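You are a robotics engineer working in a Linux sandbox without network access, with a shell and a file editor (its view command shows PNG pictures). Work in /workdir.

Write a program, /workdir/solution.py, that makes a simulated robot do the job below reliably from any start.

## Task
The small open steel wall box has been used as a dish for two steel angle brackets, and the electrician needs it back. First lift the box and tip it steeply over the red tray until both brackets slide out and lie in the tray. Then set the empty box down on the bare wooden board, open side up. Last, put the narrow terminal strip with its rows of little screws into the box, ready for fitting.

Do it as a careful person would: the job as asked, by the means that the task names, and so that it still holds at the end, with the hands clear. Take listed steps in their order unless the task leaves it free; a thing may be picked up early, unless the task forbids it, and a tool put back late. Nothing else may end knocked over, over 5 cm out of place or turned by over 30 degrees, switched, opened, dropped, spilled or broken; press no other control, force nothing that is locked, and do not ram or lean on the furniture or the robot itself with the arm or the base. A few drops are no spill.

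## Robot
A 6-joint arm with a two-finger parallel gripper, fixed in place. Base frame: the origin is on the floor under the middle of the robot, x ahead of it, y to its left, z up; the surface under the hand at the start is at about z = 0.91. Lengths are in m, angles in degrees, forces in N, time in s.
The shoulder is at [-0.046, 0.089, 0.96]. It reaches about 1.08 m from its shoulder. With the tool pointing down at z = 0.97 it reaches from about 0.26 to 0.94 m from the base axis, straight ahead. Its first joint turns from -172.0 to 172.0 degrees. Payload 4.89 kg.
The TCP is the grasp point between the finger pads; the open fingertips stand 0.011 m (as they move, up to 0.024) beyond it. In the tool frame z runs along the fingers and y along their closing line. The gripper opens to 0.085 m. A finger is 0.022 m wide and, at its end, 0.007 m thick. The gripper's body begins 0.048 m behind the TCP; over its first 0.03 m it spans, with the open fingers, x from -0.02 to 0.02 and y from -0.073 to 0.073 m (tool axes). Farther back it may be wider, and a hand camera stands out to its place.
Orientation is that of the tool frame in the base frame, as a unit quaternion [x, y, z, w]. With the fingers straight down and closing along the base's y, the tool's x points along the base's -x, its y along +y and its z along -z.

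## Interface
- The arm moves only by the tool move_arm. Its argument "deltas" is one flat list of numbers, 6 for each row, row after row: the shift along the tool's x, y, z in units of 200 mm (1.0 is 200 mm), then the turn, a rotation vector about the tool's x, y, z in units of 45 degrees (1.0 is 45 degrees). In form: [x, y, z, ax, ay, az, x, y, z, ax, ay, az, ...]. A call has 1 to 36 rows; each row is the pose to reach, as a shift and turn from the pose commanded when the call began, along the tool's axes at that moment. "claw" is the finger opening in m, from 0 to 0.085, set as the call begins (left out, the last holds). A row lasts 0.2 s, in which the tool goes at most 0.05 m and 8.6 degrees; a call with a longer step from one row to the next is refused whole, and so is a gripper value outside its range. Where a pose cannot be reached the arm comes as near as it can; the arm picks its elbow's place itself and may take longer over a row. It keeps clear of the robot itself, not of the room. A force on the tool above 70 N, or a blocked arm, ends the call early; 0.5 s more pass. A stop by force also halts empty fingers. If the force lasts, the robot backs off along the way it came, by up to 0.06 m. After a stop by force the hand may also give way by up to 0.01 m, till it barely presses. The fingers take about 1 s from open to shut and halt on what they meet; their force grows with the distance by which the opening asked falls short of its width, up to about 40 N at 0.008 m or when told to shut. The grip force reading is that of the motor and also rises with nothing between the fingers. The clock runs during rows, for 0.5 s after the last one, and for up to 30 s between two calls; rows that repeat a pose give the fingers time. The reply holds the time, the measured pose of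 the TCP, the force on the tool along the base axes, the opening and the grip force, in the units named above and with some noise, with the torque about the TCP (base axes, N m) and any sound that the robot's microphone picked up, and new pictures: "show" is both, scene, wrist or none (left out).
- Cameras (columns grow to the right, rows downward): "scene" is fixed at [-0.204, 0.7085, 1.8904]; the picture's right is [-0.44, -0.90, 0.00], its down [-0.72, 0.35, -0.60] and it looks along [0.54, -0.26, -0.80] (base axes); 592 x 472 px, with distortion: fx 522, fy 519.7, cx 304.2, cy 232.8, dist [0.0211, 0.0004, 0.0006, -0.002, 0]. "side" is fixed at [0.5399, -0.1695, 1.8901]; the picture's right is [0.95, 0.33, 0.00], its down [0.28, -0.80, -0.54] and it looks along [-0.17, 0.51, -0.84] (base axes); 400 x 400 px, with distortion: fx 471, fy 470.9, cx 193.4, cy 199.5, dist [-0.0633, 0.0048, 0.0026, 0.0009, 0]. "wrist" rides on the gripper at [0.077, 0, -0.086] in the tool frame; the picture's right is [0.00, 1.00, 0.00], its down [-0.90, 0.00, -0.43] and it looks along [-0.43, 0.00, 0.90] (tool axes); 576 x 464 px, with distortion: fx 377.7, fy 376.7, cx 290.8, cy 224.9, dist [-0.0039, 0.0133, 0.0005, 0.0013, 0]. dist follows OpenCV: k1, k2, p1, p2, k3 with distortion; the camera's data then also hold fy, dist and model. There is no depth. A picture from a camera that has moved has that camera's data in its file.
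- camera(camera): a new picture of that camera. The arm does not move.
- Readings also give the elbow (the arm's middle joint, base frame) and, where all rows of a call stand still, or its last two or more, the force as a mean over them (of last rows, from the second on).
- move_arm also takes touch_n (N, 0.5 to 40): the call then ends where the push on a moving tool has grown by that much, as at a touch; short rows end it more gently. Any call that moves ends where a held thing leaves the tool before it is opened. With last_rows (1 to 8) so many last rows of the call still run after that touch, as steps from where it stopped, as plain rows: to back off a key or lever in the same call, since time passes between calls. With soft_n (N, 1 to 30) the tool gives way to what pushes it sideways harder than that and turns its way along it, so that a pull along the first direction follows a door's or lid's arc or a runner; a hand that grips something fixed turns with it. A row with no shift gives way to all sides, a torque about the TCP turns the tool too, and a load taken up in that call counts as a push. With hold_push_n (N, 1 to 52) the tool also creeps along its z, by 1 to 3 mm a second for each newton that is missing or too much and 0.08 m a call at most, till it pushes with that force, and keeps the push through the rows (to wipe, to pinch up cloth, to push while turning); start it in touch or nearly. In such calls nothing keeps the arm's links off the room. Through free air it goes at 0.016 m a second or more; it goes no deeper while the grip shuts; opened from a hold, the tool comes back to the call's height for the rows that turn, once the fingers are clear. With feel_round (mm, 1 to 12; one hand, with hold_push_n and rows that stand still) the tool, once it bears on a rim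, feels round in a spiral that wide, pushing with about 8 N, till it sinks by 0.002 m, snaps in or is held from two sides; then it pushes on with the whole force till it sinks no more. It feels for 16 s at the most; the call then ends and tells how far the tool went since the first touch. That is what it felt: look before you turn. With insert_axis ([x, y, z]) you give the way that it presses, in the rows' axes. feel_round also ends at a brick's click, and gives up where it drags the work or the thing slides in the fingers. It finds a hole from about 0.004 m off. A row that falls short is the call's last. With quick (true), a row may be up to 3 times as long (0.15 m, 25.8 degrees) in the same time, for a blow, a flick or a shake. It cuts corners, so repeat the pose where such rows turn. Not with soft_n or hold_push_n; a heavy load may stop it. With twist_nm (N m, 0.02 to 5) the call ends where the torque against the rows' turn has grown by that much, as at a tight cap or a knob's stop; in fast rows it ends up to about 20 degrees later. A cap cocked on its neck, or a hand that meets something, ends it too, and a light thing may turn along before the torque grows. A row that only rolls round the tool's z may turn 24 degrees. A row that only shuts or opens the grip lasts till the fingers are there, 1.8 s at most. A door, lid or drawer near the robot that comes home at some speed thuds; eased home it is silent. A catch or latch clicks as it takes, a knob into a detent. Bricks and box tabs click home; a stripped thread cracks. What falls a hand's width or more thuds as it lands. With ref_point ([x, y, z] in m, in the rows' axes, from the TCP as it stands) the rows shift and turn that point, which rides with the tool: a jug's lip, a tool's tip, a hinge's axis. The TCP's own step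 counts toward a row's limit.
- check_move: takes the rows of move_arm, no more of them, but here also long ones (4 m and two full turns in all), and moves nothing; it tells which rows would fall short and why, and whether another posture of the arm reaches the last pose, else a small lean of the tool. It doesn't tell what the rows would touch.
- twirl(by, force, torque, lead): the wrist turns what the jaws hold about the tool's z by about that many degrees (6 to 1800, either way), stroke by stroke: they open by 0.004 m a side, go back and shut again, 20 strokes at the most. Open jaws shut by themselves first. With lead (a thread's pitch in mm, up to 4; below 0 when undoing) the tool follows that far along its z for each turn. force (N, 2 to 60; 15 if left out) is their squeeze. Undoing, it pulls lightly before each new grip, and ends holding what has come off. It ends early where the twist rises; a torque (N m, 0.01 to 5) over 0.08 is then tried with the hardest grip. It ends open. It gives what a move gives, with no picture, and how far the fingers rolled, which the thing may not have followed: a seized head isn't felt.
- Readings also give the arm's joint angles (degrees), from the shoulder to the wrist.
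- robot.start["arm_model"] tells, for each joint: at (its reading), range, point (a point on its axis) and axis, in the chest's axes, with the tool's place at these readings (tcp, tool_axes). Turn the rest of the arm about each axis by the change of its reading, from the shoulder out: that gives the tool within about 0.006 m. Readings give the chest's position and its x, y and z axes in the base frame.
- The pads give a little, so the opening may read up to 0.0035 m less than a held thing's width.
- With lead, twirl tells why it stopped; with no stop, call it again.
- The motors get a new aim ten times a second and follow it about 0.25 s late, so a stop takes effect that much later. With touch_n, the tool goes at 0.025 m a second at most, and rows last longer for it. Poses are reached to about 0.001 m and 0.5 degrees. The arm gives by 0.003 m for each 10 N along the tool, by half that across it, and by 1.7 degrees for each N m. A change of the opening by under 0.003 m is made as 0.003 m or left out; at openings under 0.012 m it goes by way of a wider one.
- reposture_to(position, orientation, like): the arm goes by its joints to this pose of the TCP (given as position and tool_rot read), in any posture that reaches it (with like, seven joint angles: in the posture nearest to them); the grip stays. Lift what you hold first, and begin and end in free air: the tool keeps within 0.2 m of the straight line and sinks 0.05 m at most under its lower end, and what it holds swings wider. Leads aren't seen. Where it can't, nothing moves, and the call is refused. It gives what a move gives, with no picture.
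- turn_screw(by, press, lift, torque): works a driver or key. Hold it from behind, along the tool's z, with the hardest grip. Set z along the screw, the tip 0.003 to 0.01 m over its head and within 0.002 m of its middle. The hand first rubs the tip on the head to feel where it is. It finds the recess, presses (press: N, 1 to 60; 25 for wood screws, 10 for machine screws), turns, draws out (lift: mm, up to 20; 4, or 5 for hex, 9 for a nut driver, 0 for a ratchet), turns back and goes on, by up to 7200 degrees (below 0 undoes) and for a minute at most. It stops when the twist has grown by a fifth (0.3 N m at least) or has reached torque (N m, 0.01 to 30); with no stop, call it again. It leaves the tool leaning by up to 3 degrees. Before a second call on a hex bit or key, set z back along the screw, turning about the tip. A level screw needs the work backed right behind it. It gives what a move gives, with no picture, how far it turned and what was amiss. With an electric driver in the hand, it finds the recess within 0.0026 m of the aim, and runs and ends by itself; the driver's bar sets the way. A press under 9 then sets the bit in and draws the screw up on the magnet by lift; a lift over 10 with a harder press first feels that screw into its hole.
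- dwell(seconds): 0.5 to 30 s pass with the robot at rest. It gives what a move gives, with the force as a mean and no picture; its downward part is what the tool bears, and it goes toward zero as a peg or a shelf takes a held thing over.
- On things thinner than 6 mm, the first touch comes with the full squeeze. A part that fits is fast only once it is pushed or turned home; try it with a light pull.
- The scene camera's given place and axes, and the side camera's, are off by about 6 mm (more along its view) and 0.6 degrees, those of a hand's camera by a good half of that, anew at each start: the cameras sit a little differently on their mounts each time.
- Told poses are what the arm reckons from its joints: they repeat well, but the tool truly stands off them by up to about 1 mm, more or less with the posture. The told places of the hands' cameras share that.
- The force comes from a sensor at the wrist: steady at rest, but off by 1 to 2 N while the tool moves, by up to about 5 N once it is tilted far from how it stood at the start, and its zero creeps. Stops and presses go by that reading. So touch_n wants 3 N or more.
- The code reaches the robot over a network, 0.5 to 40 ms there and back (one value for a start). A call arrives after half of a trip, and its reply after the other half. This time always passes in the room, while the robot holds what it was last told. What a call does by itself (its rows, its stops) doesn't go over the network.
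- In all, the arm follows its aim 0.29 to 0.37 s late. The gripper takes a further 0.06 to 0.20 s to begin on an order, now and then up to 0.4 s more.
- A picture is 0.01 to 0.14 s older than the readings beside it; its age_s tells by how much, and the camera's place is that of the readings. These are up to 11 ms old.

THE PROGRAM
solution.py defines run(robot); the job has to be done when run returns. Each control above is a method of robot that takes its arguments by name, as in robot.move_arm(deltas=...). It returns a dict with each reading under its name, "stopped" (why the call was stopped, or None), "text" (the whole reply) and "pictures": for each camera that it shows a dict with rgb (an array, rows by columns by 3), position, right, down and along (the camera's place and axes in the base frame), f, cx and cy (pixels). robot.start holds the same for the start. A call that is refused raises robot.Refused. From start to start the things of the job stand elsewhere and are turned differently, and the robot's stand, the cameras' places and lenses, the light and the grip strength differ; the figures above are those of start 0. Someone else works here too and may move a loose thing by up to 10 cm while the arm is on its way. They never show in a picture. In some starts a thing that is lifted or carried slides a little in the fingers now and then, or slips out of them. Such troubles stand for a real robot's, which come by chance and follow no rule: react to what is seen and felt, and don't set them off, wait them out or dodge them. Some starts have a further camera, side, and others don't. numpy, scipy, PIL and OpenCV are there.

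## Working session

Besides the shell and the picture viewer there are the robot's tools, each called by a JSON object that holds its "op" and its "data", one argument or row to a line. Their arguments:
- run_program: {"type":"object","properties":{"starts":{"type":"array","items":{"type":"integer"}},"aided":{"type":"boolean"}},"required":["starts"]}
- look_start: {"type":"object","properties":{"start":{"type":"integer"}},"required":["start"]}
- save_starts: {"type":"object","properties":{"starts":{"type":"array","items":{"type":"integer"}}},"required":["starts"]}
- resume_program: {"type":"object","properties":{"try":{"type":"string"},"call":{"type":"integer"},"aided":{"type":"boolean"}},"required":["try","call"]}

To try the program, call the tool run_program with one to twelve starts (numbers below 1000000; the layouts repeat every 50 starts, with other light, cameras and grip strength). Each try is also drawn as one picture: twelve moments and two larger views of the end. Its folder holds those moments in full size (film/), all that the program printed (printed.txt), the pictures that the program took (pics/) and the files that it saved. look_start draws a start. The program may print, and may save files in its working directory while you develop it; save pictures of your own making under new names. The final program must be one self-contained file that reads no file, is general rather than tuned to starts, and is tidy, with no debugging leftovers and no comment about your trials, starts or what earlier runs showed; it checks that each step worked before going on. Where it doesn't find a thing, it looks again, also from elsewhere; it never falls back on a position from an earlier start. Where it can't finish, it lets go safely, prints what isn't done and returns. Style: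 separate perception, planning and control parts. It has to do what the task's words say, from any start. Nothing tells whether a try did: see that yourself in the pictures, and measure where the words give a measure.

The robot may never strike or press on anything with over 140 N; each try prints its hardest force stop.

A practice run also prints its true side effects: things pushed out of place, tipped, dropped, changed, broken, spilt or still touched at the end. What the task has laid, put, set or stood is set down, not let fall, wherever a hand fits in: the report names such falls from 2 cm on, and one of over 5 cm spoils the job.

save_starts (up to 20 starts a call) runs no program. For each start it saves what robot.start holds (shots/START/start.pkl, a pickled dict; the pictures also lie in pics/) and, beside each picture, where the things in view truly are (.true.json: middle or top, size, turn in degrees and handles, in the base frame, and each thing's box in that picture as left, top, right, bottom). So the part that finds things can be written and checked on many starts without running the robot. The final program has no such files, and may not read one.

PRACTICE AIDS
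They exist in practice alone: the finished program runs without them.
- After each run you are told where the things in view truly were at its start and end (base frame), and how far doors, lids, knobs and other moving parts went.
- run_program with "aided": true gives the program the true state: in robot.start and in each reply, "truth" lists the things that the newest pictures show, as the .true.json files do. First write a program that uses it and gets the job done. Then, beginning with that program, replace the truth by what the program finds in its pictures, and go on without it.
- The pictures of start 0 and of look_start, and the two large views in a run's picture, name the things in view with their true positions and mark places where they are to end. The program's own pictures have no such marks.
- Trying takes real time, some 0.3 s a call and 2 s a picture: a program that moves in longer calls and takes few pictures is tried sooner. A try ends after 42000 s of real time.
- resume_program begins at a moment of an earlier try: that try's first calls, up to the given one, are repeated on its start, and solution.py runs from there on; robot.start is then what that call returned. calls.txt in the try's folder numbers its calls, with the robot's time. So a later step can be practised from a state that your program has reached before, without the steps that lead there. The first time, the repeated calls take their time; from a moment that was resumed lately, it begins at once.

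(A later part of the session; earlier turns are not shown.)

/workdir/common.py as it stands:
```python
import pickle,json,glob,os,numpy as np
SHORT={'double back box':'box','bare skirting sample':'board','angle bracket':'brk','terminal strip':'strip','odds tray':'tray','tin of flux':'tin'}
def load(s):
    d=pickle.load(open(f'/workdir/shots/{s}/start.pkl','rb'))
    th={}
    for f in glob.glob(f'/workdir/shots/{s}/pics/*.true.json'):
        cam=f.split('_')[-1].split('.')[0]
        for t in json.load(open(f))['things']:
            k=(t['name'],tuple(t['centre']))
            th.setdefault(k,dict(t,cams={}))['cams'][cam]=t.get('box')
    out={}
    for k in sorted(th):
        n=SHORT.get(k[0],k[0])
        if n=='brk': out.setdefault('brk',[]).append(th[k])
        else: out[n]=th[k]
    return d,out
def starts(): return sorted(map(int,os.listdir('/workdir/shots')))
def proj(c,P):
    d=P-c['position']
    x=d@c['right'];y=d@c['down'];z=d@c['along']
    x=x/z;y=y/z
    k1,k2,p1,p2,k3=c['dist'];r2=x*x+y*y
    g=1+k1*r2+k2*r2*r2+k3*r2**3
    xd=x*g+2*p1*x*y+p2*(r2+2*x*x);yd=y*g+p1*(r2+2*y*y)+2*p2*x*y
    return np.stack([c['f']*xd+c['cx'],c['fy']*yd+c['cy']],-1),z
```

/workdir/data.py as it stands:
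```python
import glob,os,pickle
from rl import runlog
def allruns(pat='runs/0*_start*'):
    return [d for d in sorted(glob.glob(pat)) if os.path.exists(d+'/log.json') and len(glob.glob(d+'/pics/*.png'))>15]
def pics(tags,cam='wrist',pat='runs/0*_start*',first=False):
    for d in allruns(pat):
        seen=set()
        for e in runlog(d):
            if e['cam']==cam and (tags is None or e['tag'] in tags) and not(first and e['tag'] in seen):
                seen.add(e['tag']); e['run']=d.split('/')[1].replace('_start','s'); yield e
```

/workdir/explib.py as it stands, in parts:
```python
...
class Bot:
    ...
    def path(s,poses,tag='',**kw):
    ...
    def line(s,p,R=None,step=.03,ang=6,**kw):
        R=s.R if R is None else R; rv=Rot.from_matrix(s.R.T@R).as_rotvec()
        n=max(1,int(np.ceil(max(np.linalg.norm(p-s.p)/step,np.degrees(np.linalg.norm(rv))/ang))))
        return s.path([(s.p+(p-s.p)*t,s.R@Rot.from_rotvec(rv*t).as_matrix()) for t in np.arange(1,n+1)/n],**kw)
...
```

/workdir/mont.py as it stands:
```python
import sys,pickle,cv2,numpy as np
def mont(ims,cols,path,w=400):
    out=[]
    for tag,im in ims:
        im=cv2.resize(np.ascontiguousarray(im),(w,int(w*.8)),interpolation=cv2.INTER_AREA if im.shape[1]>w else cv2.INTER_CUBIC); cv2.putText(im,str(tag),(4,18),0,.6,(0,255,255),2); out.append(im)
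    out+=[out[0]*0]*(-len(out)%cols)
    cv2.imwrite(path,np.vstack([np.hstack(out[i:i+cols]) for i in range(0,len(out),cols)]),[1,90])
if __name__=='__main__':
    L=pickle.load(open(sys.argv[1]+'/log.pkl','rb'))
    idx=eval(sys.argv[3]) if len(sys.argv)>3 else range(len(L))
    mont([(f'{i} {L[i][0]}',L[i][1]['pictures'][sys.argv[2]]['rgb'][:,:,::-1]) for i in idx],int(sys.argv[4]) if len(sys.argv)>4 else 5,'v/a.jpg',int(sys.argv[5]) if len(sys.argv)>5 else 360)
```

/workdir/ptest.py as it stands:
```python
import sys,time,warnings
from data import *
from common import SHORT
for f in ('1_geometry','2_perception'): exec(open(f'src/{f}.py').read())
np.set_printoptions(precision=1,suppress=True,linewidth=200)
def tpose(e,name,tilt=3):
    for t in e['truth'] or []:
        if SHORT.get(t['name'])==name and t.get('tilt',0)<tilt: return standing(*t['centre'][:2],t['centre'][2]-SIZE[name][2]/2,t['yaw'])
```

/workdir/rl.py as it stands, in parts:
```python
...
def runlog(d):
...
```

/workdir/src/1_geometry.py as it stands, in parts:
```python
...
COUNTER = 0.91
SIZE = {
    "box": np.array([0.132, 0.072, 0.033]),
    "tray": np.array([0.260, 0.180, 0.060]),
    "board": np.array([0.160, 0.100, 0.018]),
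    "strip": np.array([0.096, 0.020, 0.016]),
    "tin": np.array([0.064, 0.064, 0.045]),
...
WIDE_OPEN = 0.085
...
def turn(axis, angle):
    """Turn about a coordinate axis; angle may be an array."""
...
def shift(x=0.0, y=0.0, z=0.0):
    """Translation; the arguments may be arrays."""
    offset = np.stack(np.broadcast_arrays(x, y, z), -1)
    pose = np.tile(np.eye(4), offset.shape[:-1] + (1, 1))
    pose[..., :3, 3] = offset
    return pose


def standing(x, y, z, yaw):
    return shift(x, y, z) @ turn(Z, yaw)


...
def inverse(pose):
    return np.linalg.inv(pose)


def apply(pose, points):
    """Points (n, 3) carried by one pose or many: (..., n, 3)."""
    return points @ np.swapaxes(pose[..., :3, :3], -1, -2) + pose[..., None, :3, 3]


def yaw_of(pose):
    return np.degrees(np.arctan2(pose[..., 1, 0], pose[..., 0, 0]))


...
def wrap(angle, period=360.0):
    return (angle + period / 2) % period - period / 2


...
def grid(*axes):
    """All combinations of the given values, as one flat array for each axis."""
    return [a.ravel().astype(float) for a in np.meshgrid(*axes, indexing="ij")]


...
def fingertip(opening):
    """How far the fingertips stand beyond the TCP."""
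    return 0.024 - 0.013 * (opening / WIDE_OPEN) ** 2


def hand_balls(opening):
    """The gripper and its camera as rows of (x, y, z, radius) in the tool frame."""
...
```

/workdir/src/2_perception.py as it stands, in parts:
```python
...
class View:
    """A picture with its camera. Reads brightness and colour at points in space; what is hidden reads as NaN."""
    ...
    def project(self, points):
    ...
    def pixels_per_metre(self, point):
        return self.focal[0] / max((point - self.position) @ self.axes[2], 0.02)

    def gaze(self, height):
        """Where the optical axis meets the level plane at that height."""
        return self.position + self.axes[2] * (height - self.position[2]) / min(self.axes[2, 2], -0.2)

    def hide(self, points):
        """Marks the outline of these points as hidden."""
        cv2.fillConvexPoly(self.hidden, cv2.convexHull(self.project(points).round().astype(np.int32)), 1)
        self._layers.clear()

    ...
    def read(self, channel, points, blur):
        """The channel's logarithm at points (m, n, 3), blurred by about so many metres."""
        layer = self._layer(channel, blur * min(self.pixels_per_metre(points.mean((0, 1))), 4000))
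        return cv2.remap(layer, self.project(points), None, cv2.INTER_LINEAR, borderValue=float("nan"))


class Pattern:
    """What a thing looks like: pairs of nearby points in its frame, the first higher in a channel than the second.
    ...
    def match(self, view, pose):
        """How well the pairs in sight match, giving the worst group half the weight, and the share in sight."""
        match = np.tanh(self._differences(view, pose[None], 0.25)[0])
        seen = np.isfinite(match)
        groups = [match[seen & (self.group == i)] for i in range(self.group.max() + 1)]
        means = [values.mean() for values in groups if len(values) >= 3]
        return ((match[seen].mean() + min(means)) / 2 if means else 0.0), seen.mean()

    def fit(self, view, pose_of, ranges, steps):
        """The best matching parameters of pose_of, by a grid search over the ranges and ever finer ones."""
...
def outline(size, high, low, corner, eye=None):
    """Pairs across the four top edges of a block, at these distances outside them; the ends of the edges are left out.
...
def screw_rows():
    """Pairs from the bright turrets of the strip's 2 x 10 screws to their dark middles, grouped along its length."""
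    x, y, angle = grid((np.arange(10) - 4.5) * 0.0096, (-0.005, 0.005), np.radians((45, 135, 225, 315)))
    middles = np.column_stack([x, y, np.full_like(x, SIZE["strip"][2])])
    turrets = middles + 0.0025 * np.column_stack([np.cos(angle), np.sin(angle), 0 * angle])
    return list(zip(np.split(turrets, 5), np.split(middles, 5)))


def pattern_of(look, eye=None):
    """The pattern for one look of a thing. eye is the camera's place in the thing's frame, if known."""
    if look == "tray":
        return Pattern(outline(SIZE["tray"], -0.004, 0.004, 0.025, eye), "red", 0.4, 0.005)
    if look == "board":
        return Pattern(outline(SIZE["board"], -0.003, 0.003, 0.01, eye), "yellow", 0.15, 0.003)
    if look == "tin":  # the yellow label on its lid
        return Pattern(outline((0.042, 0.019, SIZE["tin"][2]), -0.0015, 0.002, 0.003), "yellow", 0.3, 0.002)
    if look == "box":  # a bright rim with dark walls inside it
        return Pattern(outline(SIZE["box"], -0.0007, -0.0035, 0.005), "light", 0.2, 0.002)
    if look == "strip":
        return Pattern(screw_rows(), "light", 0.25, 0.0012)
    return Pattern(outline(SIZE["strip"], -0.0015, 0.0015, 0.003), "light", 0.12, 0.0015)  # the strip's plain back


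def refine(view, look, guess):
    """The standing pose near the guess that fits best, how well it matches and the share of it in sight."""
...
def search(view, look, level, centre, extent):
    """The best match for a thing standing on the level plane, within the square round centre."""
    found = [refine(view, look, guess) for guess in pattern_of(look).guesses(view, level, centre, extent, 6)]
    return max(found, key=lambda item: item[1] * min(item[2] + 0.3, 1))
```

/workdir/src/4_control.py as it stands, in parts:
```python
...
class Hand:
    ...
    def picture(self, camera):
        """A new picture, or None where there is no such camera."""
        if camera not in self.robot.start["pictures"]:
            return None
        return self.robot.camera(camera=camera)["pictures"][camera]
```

```bash
cd /workdir && cat > t2.py <<'E'
exec(open('/workdir/ptest.py').read())
from mont import mont
ims=[]
for d,tag,k in [('runs/009_start10','box_near',0),('runs/008_start4','box_put',0),('runs/009_start13','box_put',1),('runs/009_start13','box_near',0),('runs/009_start14','end_box',0),('runs/010_start26','box_put',0)]:
    e=[e for e in runlog(d) if e['tag']==tag and e['cam']=='wrist'][k]; v=View(e['pic']); t=tpose(e,'box')
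    c=v.project(t[:3,3]).astype(int); im=np.clip(e['pic']['rgb'][:,:,::-1]*1.5,0,255).astype(np.uint8); y=min(max(c[1]-160,0),144)
    ims.append((tag,im[y:y+320,max(c[0]-200,0):c[0]+200]))
mont(ims,3,'v/a.jpg',600)
E
python t2.py
```

```text
(no output)
```

View /workdir/v/a.jpg

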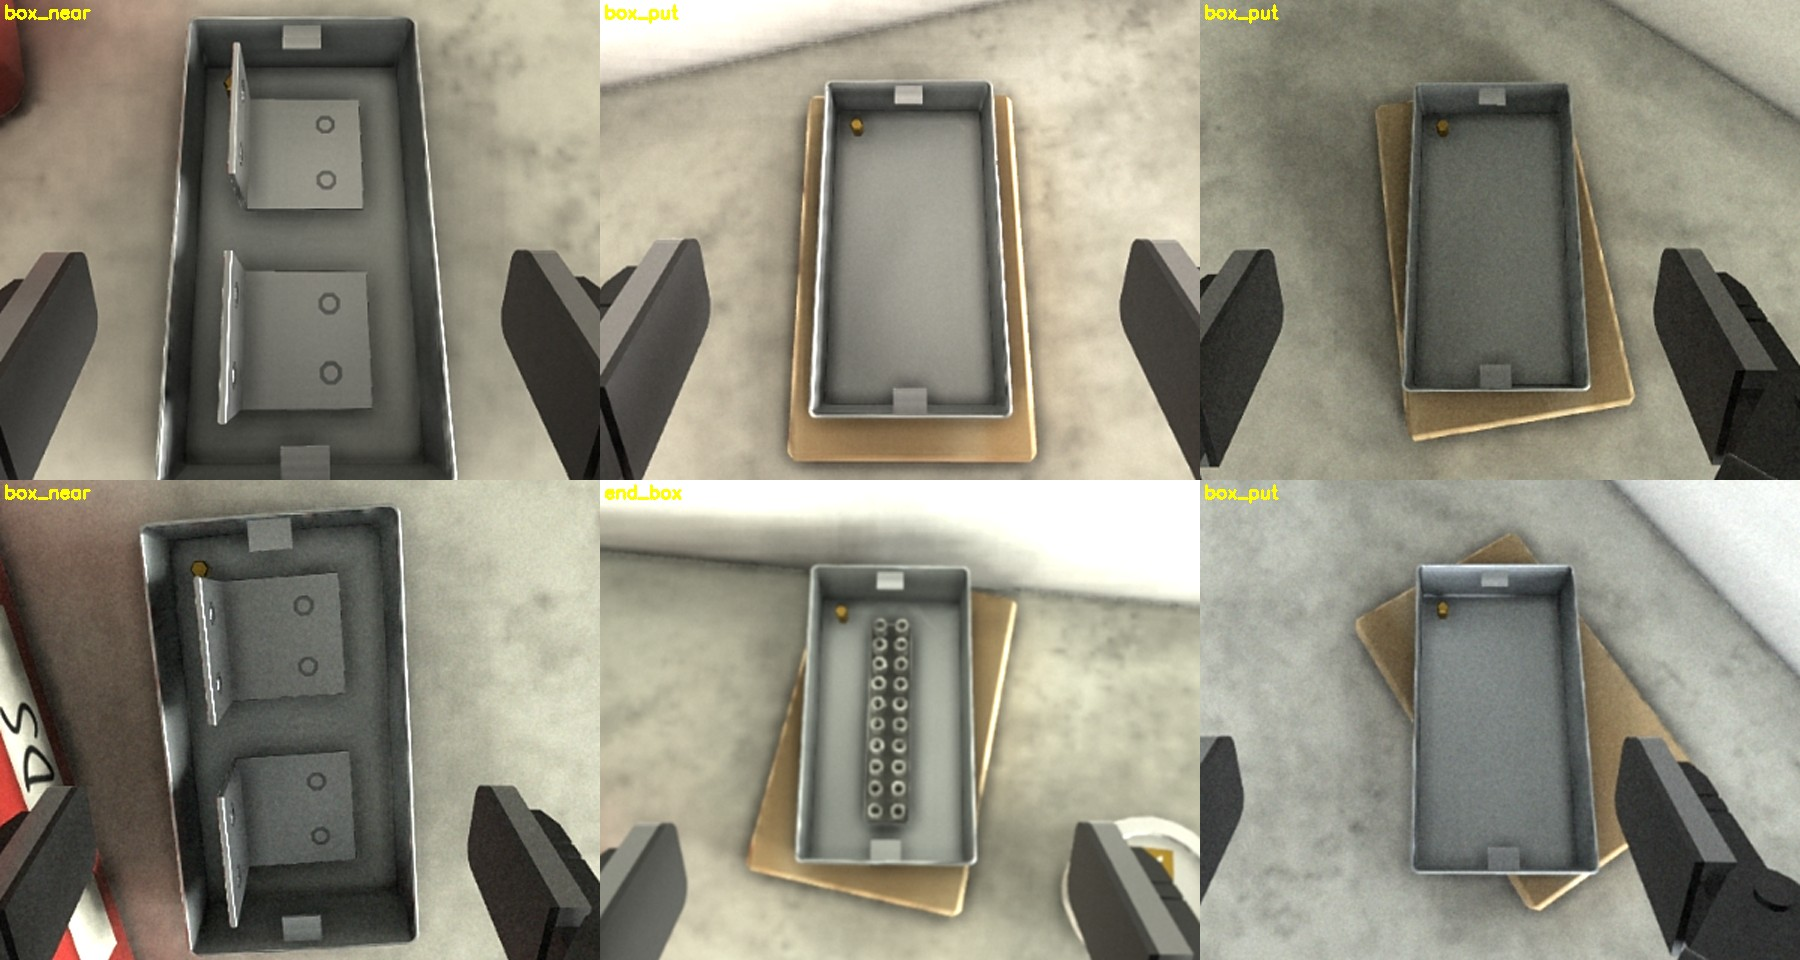

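```bash
cd /workdir && cat > t3.py <<'E'
exec(open('/workdir/ptest.py').read())
M=pickle.load(open('mounts.pkl','rb'))
ims=[]
for d,tag in [('runs/009_start15','see_strip'),('runs/009_start15','strip_near'),('runs/009_start15','strip_lifted'),('runs/009_start15','past_board')]:
    e=[e for e in runlog(d) if e['tag']==tag and e['cam']=='wrist'][0]; T=e['pose']; q=M[d]
    v=View(e['pic'],T[:3,:3]@q[:3]); v.axes=v.axes@Rotation.from_rotvec(T[:3,:3]@q[3:]).as_matrix().T
    K=3; im=cv2.resize(np.clip(e['pic']['rgb'][:,:,::-1]*1.8,0,255).astype(np.uint8),None,fx=K,fy=K,interpolation=cv2.INTER_CUBIC)
    o=e['opening']; tip=fingertip(o)
    for s in(-1,1):
        for x in(-.011,.011):
            for y in(o/2,o/2+.007):
                uv=(v.project(apply(T,np.array([[x,s*y,tip],[x,s*y,tip-.037]])))+.5)*K
                cv2.line(im,tuple(uv[0].astype(int).tolist()),tuple(uv[1].astype(int).tolist()),(0,255,0),1); cv2.circle(im,tuple(uv[0].astype(int).tolist()),3,(0,0,255),-1)
    for b in hand_balls(o):
        p=apply(T,b[None,:3])[0]
        if b[1]>0 and b[2]>-.07: cv2.circle(im,tuple((v.project(p)*K).astype(int).tolist()),int(b[3]*v.pixels_per_metre(p)*K),(255,255,0),1)
    ims.append(im[220*K:])
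cv2.imwrite('v/a.jpg',np.vstack([ims[0],cv2.resize(np.hstack(ims[1:3]),None,fx=.5,fy=.5)]))
E
python t3.py
```

```text
(no output)
```

View /workdir/v/a.jpg

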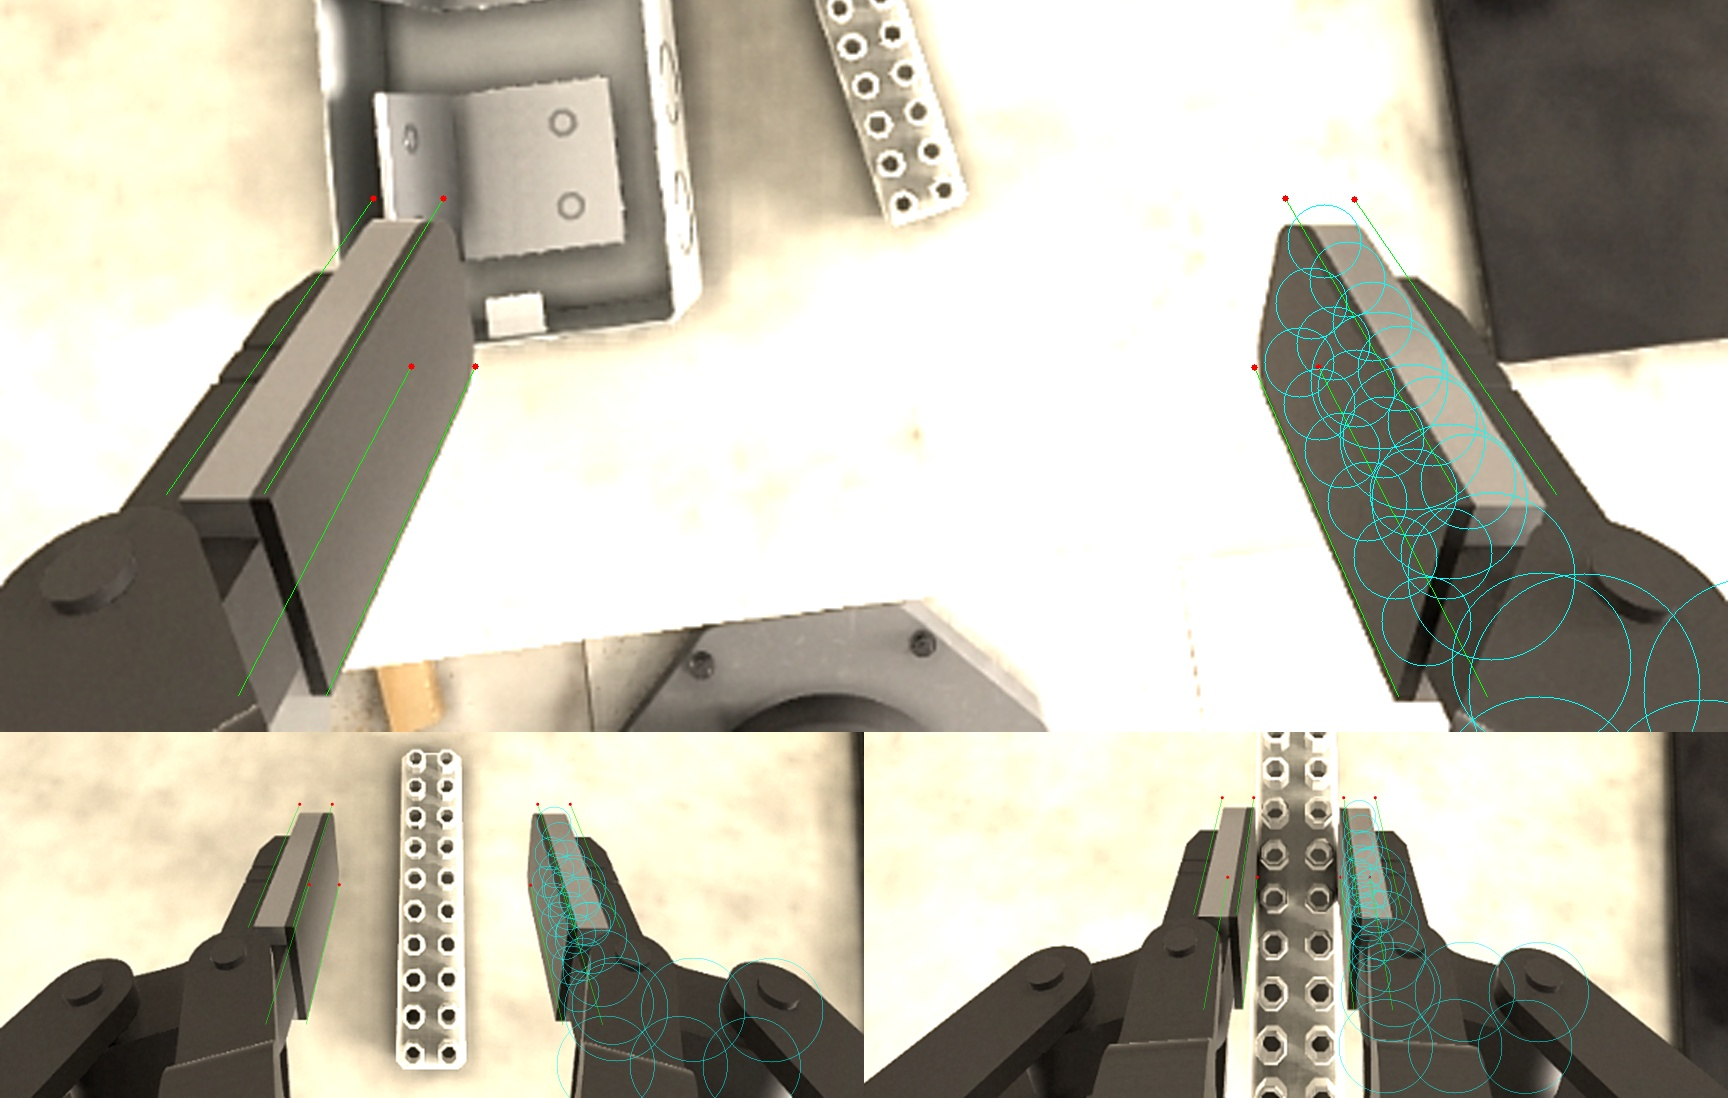

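```bash
cd /workdir && python - <<'E'
s=open('src/2_perception.py').read()
s=s.replace('''def pattern_of(look''','''def between_points(a, b, count, high, low):
    """Pairs along the line from a to b, shifted by the vectors high and low."""
    points = np.linspace(a, b, count)
    return points + high, points + low


def mirrored(group, axis):
    return [points * (1 - 2 * np.eye(3)[axis]) for points in group]


def merged(*groups):
    return [np.vstack(points) for points in zip(*groups)]


def box_marks():
    """Pairs for the box: its bright rim over dark walls, and the bright lug at each end."""
    length, width, height = SIZE["box"]
    end, side, lug = length / 2, width / 2, height - 0.002
    along = between_points((0.004 - end, side, height), (end - 0.004, side, height), 20, (0, -0.0007, 0), (0, -0.0035, 0))
    half = merged(
        between_points((end, 0.009, height), (end, side - 0.005, height), 6, (-0.0007, 0, 0), (-0.0035, 0, 0)),
        between_points((end - 0.007, 0.006, lug), (end - 0.004, 0.006, lug), 2, (0, -0.002, 0), (0, 0.002, 0)),
        between_points((end - 0.009, 0.001, lug), (end - 0.009, 0.004, lug), 2, (0.002, 0, 0), (-0.002, 0, 0)),
    )
    across = merged(half, mirrored(half, Y))
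    return [along, mirrored(along, Y), across, mirrored(across, X)]


def finger_edges():
    """Pairs in the tool frame from the background to the dark pads of the wide open fingers."""
    pad, tip, inward = WIDE_OPEN / 2, fingertip(WIDE_OPEN), np.array([0, -0.0008, 0])
    edges = [
        between_points((-0.011, pad, tip - 0.005), (-0.011, pad, tip - 0.03), 10, inward, -inward),
        between_points((-0.006, pad, tip), (0.006, pad, tip), 8, inward, -inward),
        between_points((0.011, pad, tip - 0.0033), (0.011, pad + 0.005, tip - 0.0033), 5, (0, 0, 0.001), (0, 0, -0.001)),
    ]
    return [merged(*edges), mirrored(merged(*edges), Y)]


def finger_blocks(opening):
    """Corner points, in the tool frame, of convex blocks that cover what the hand's camera sees of the gripper."""
    pad, tip = opening / 2, fingertip(opening)
    finger = np.column_stack(grid((-0.012, 0.012), (pad - 0.001, pad + 0.011), (tip, tip - 0.04)))
    finger = np.vstack([finger, (0.008, pad + 0.017, tip - 0.008), (0.012, pad + 0.017, tip - 0.04)])
    knuckle = np.column_stack(grid((-0.018, 0.014), (pad - 0.001, 0.085), (tip - 0.036, -0.06)))
    return [block * (1, side, 1) for block in (finger, knuckle) for side in (-1, 1)]


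def mount_error(picture, tool):
    """How far the hand's camera sits from its told place, in the tool frame, and how well the fingers matched."""
    pattern, view = Pattern(finger_edges(), "light", 0.3, 0.001), View(picture)

    def pose_of(x, y, z):
        return tool @ shift(-x, -y, -z)

    error = pattern.fit(view, pose_of, [(-0.0108, 0.0108)] * 3, np.full(3, 0.0012))
    return error, pattern.match(view, pose_of(*error))[0]


def pattern_of(look''')
s=s.replace('''    if look == "box":  # a bright rim with dark walls inside it
        return Pattern(outline(SIZE["box"], -0.0007, -0.0035, 0.005), "light", 0.2, 0.002)''','''    if look == "box":
        return Pattern(box_marks(), "light", 0.15, 0.002)''')
open('src/2_perception.py','w').write(s)
E
cat > cal2.py <<'E'
exec(open('/workdir/ptest.py').read())
out={};A=[]
for d in allruns():
    L=[e for e in runlog(d) if e['cam']=='wrist']
    c=[mount_error(e['pic'],e['pose']) for e in L[:6] if e['opening']>.084]
    err,m=max(c,key=lambda x:x[1]); out[d]=err; E=[]
    for e in L:
        if e['tag'] in('see_strip','strip_near','end_box','strip_put') and tpose(e,'strip') is not None:
            t=tpose(e,'strip'); v=View(e['pic'],e['pose'][:3,:3]@err); p,mm,s=refine(v,'strip',t); pat=pattern_of('strip')
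            f=lambda x,y,z,a: p@standing(x,y,z,a); st=np.array([.0005,.0005,.002,.4]); z=pat.fit(v,f,np.outer(st,(-3,3)),st)[2]
            hd=turn(Z,yaw_of(e['pose'])); E.append([*(hd[:3,:3].T@(p-t)[:3,3])[:2],z])
    E=np.array(E)*1000; A+=list(E)
    print(d[5:],err*1000,f'm{m:.2f}','spread',np.ptp([x[0] for x in c if x[1]>.7] or [err],axis=0)*1000,'resid',E.mean(0),E.std(0))
print(np.mean(A,0),np.std(A,0)); pickle.dump(out,open('mounts2.pkl','wb'))
E
python cal2.py
```

```text
007_start3 [ 3.4  0.8 -0.9] m0.97 spread [0.2 0.1 0.7] resid [ 0.2 -2.2 -2.3] [0. 0. 0.]
008_start1 [1.8 0.9 0.6] m0.94 spread [1.8 0.8 0.4] resid [ 0.8 -0.8 -3.9] [0.6 0.6 0.4]
008_start4 [-2.  -2.1  5. ] m0.95 spread [0.8 0.7 0.3] resid [-0.2 -1.1 -2.8] [0.2 0.1 0.9]
008_start5 [-0.8 -2.8  4.4] m0.95 spread [0.5 0.1 0.5] resid [-0.7  0.3 -4. ] [0.3 0.6 0.9]
008_start6 [-1.5 -3.6  3.6] m0.99 spread [1.9 0.4 2. ] resid [-0.6 -0.3 -3.2] [0.7 0.6 1.4]
008_start7 [ 1.4  2.1 -2.7] m0.95 spread [0.3 1.  0.4] resid [ 0.7 -1.8 -3. ] [0.3 0.3 1.4]
009_start10 [-2.5 -0.2  3.2] m0.98 spread [0.4 0.2 0.2] resid [-1.2  0.1 -3. ] [0.3 0.5 1.1]
009_start11 [-2.8 -3.5  0.1] m0.91 spread [0.9 1.  0.9] resid [ 0.1 -0.2 -2.5] [0. 0. 0.]
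009_start12 [-2.5 -0.9  2.9] m0.98 spread [0.4 0.3 0.7] resid [ 0.   0.3 -3.1] [0.5 0.4 0.1]
009_start13 [ 2.   3.1 -6.1] m0.99 spread [0.3 0.2 1.1] resid [-1.4  1.2 -4.1] [0.4 0.4 0.9]
009_start14 [ 3.   5.1 -2.5] m0.90 spread [0.8 0.5 0.5] resid [ 0.6  0.4 -3.7] [0.6 0.3 1.9]
009_start15 [1.8 1.4 1.4] m0.96 spread [1.4 0.2 1. ] resid [-0.4 -0.3 -3.7] [0.1 0.5 0.9]
009_start16 [ 2.2 -2.3 -3.2] m0.89 spread [0.7 0.3 0.5] resid [ 0.3 -0.3 -2.9] [0.1 0.6 0.8]
009_start17 [0.4 2.8 3.7] m0.98 spread [0.3 0.4 0.6] resid [ 0.6  0.5 -4. ] [1.5 0.4 1.2]
009_start2 [0.2 1.1 1.4] m0.97 spread [0.7 1.1 0.7] resid [ 0.3  0.2 -2.8] [0.8 0.4 0.8]
009_start9 [ 3.1 -0.4  0.7] m0.97 spread [1.  0.3 0.5] resid [-0.6  0.1 -3.8] [0.4 0.7 0.9]
010_start11 [-2.7 -3.1  0.6] m0.96 spread [0.6 0.7 0.3] resid [-0.1 -1.  -4.5] [0.2 0.3 0.8]
010_start18 [-4.5 -2.7  0.9] m0.97 spread [0.6 0.3 0.8] resid [ 0.6  0.4 -2.9] [0.3 0.3 0.5]
010_start19 [-2.9  2.1  5.2] m0.95 spread [0.7 0.5 0.4] resid [-0.5 -0.2 -4.2] [0.4 0.3 0.6]
010_start20 [ 1.6 -1.5  3.2] m0.96 spread [0.  0.2 0.7] resid [ 0.5  0.9 -2.4] [0. 0. 0.]
010_start21 [-1.4 -1.9  1.5] m0.98 spread [0.3 0.2 0.3] resid [-0.8 -0.6 -4. ] [0.2 0.2 0.4]
010_start22 [ 1.1 -0.5  4.1] m0.98 spread [0.3 0.4 0.2] resid [ 0.1 -0.6 -2.4] [0.4 0.4 0.5]
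010_start23 [ 1.1 -2.4  1.6] m0.95 spread [0.7 0.4 0.7] resid [ 0. -1. -3.] [0.5 0.3 1.9]
010_start24 [ 0.2 -3.2  1.7] m0.95 spread [0.9 0.5 1.1] resid [ 1.7  0.1 -2.5] [0.4 0.3 2.1]
010_start25 [-0.9 -0.7 -2.4] m0.95 spread [0.8 0.6 0.5] resid [-0.1  0.7 -4. ] [0.1 0.4 0.6]
010_start26 [ 2.8  3.2 -5.9] m0.97 spread [0.5 1.  1.2] resid [-0.5  0.  -2.5] [0.4 0.5 1.1]
010_start27 [ 1.3  0.3 -5.2] m0.94 spread [0.4 0.4 0.1] resid [ 0.6 -0.2 -1.8] [0.5 1.1 0.3]
010_start28 [-0.3  0.9  3.2] m0.98 spread [0.2 0.5 0.5] resid [-0.  -0.3 -3.1] [0.4 0.5 1. ]
[-0.  -0.1 -3.3] [0.9 0.8 1.3]
```

```bash
cd /workdir && sed -i 's/4.5) \* 0.0096/4.5) * 0.0095/' src/2_perception.py && cat >> ptest.py <<'E'
MOUNT=pickle.load(open('/workdir/mounts2.pkl','rb')) if os.path.exists('/workdir/mounts2.pkl') else {}
def mkview(d,e):
    v=View(e['pic'],e['pose'][:3,:3]@MOUNT[d])
    for b in finger_blocks(e['opening']): v.hide(apply(e['pose'],b))
    return v
E
cat > t4.py <<'E'
exec(open('/workdir/ptest.py').read())
from multiprocessing import Pool
cv2.setNumThreads(1)
LOOKS=sys.argv[1].split(',')
def job(d):
    L=[e for e in runlog(d) if e['cam']=='wrist']; R=[]; T={}
    for e in L:
        for n in('tin','tray','board','box','strip'):
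            if n not in T and tpose(e,n) is not None: T[n]=tpose(e,n)
    for e in L:
        if e['tag'] not in('survey','see_board','see_tray','see_strip','box_far'): continue
        if e['tag']=='box_far' and R and R[-1][2]=='box_far': break
        v=mkview(d,e); g=v.gaze(COUNTER)
        for n in LOOKS:
            if n not in T: continue
            t0=time.time(); p,m,s=search(v,n,COUNTER,g,.33); r=inverse(T[n])@p; tm,ts=pattern_of(n,(inverse(T[n])@[*v.position,1])[:3]).match(v,T[n])
            R.append((n,d,e['tag'],e['n'],m,s,r[0,3],r[1,3],0 if n=='tin' else wrap(yaw_of(r),180),ts,v.pixels_per_metre(T[n][:3,3]),time.time()-t0))
    return R
R=sum(Pool(2).map(job,allruns()),[]); pickle.dump(R,open('/tmp/R.pkl','wb'))
for n in LOOKS:
    X_=[r for r in R if r[0]==n]; ok=[r for r in X_ if np.hypot(r[6],r[7])<.007 and abs(r[8])<4]; bad=[r for r in X_ if r not in ok]
    good=[r for r in ok if r[5]>.6]
    print(n,'n',len(X_),'ok',len(good),'match pct',np.percentile([r[4] for r in good],[0,2,10,50]).round(2).tolist(),'err rms',np.sqrt(np.mean([np.square(r[6:9]) for r in good],0))*[1000,1000,1],'time %.2f'%np.mean([r[-1] for r in X_]))
    f=lambda r:f'{r[1][5:]}#{r[3]} m{r[4]:.2f} s{r[5]:.2f} e{r[6]*1000:.0f},{r[7]*1000:.0f},{r[8]:.0f} ts{r[9]:.2f}'
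    print('  worst false:',[f(r) for r in sorted([r for r in bad if r[5]>.5],key=lambda r:-r[4])[:5]])
    miss=[r for r in bad if r[9]>.8]; print('  missed',len(miss),[f(r) for r in miss[:5]])
E
time python t4.py tray,board,tin,box,strip
```

```text
tray n 184 ok 42 match pct [0.6, 0.62, 0.84, 0.88] err rms [1.6 1.8 0.4] time 0.12
  worst false: ['010_start24#6 m0.58 s0.85 e6,15,3 ts0.81', '010_start25#8 m0.27 s0.52 e-32,-2,-2 ts0.42', '010_start19#10 m0.13 s0.54 e28,-256,90 ts0.23', '009_start14#7 m0.10 s0.62 e143,-192,-3 ts0.04', '009_start2#16 m0.10 s0.52 e9,188,3 ts0.25']
  missed 1 ['010_start24#6 m0.58 s0.85 e6,15,3 ts0.81']
board n 184 ok 59 match pct [0.42, 0.5, 0.58, 0.79] err rms [1.4 1.6 0.5] time 0.15
  worst false: ['010_start21#4 m0.39 s0.79 e6,-5,-3 ts0.77', '010_start22#24 m0.36 s0.52 e-0,20,0 ts0.60', '010_start24#2 m0.34 s0.56 e-1,-12,-2 ts0.50', '010_start28#21 m0.26 s0.52 e-425,37,16 ts0.00', '008_start6#14 m0.26 s0.69 e-18,-1,-0 ts0.60']
  missed 0 []
tin n 184 ok 46 match pct [0.39, 0.41, 0.49, 0.64] err rms [1.8 1.3 0. ] time 0.15
  worst false: ['009_start14#13 m0.69 s0.65 e16,1,0 ts1.00', '008_start5#11 m0.67 s0.60 e13,2,0 ts0.79', '010_start19#21 m0.63 s0.69 e14,0,0 ts1.00', '010_start21#2 m0.62 s0.52 e-19,36,0 ts0.00', '008_start7#14 m0.53 s0.54 e-11,-12,0 ts1.00']
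  missed 10 ['007_start3#14 m0.57 s0.48 e-12,-12,0 ts0.94', '008_start7#14 m0.53 s0.54 e-11,-12,0 ts1.00', '009_start14#13 m0.69 s0.65 e16,1,0 ts1.00', '009_start14#17 m0.52 s0.56 e-9,-9,0 ts1.00', '009_start15#16 m0.63 s0.48 e-12,-10,0 ts0.88']
box n 184 ok 71 match pct [0.94, 0.95, 0.97, 0.99] err rms [1.4 1.1 0.3] time 0.27
  worst false: ['010_start27#15 m0.51 s0.65 e334,-409,0 ts0.00', '009_start16#13 m0.50 s0.59 e241,-332,1 ts0.00', '007_start3#11 m0.47 s0.61 e177,-280,0 ts0.20', '009_start16#7 m0.46 s0.69 e339,-338,2 ts0.00', '010_start24#8 m0.44 s0.85 e-442,232,-46 ts0.00']
  missed 0 []
strip n 184 ok 64 match pct [0.83, 0.84, 0.9, 1.0] err rms [1.3 1.  0.3] time 0.75
  worst false: ['010_start22#12 m1.00 s0.70 e-19,-1,0 ts0.90', '010_start27#6 m1.00 s0.72 e-11,-1,1 ts0.80', '009_start14#17 m1.00 s0.80 e11,-1,-0 ts0.90', '010_start22#8 m0.98 s1.00 e-352,224,-42 ts0.00', '010_start27#10 m0.89 s1.00 e-699,-123,14 ts0.00']
  missed 2 ['009_start14#17 m1.00 s0.80 e11,-1,-0 ts0.90', '010_start22#12 m1.00 s0.70 e-19,-1,0 ts0.90']
real	2m45.596s
user	4m25.696s
sys	0m6.921s
```

```bash
cd /workdir && cat > t5.py <<'E'
exec(open('/workdir/ptest.py').read())
from mont import mont
ims=[]
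def draw(v,pat,p,crop=110):
    K=3; im=cv2.resize(np.clip(v.picture['rgb'][:,:,::-1]*1.3,0,255).astype(np.uint8),None,fx=K,fy=K,interpolation=cv2.INTER_CUBIC)
    im[cv2.resize(v.hidden,None,fx=K,fy=K)>0,0]=160
    for P,c in((pat.high,(0,255,0)),(pat.low,(255,0,255))):
        for uv in (v.project(apply(p,P))+.5)*K: cv2.circle(im,tuple(uv.astype(int).tolist()),2,c,-1)
    c=((v.project(p[:3,3]))*K).astype(int); h=crop*K; w=int(h*1.25); im=cv2.copyMakeBorder(im,h,h,w,w,0); return im[max(c[1],0):c[1]+2*h,max(c[0],0):c[0]+2*w]
def get(d,n): return [e for e in runlog(d) if e['n']==n][0]
if __name__=='__main__':
  for d,n in(('runs/010_start22',8),('runs/010_start27',10)):
    e=get(d,n); v=mkview(d,e); p,m,s=search(v,'strip',COUNTER,v.gaze(COUNTER),.33); ims.append(('strip',draw(v,pattern_of('strip'),p,90))); print(p[:3,3]*100)
  for d,tag,n,c in(('runs/009_start17','see_strip','tin',50),('runs/009_start14','see_strip','tin',50),('runs/010_start21','see_board','board',110),('runs/010_start26','see_board','board',110),('runs/010_start24','see_tray','tray',220),('runs/010_start26','see_tray','tray',220)):
    e=[e for e in runlog(d) if e['tag']==tag][0]; v=mkview(d,e); t=tpose(e,n); pat=pattern_of(n,(inverse(t)@[*v.position,1])[:3]); ims.append((n,draw(v,pat,t,c)))
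  mont(ims,4,'v/a.jpg',490)
E
python t5.py
```

```text
[30.6 57.7 91. ]
[75.3  6.2 91. ]
```

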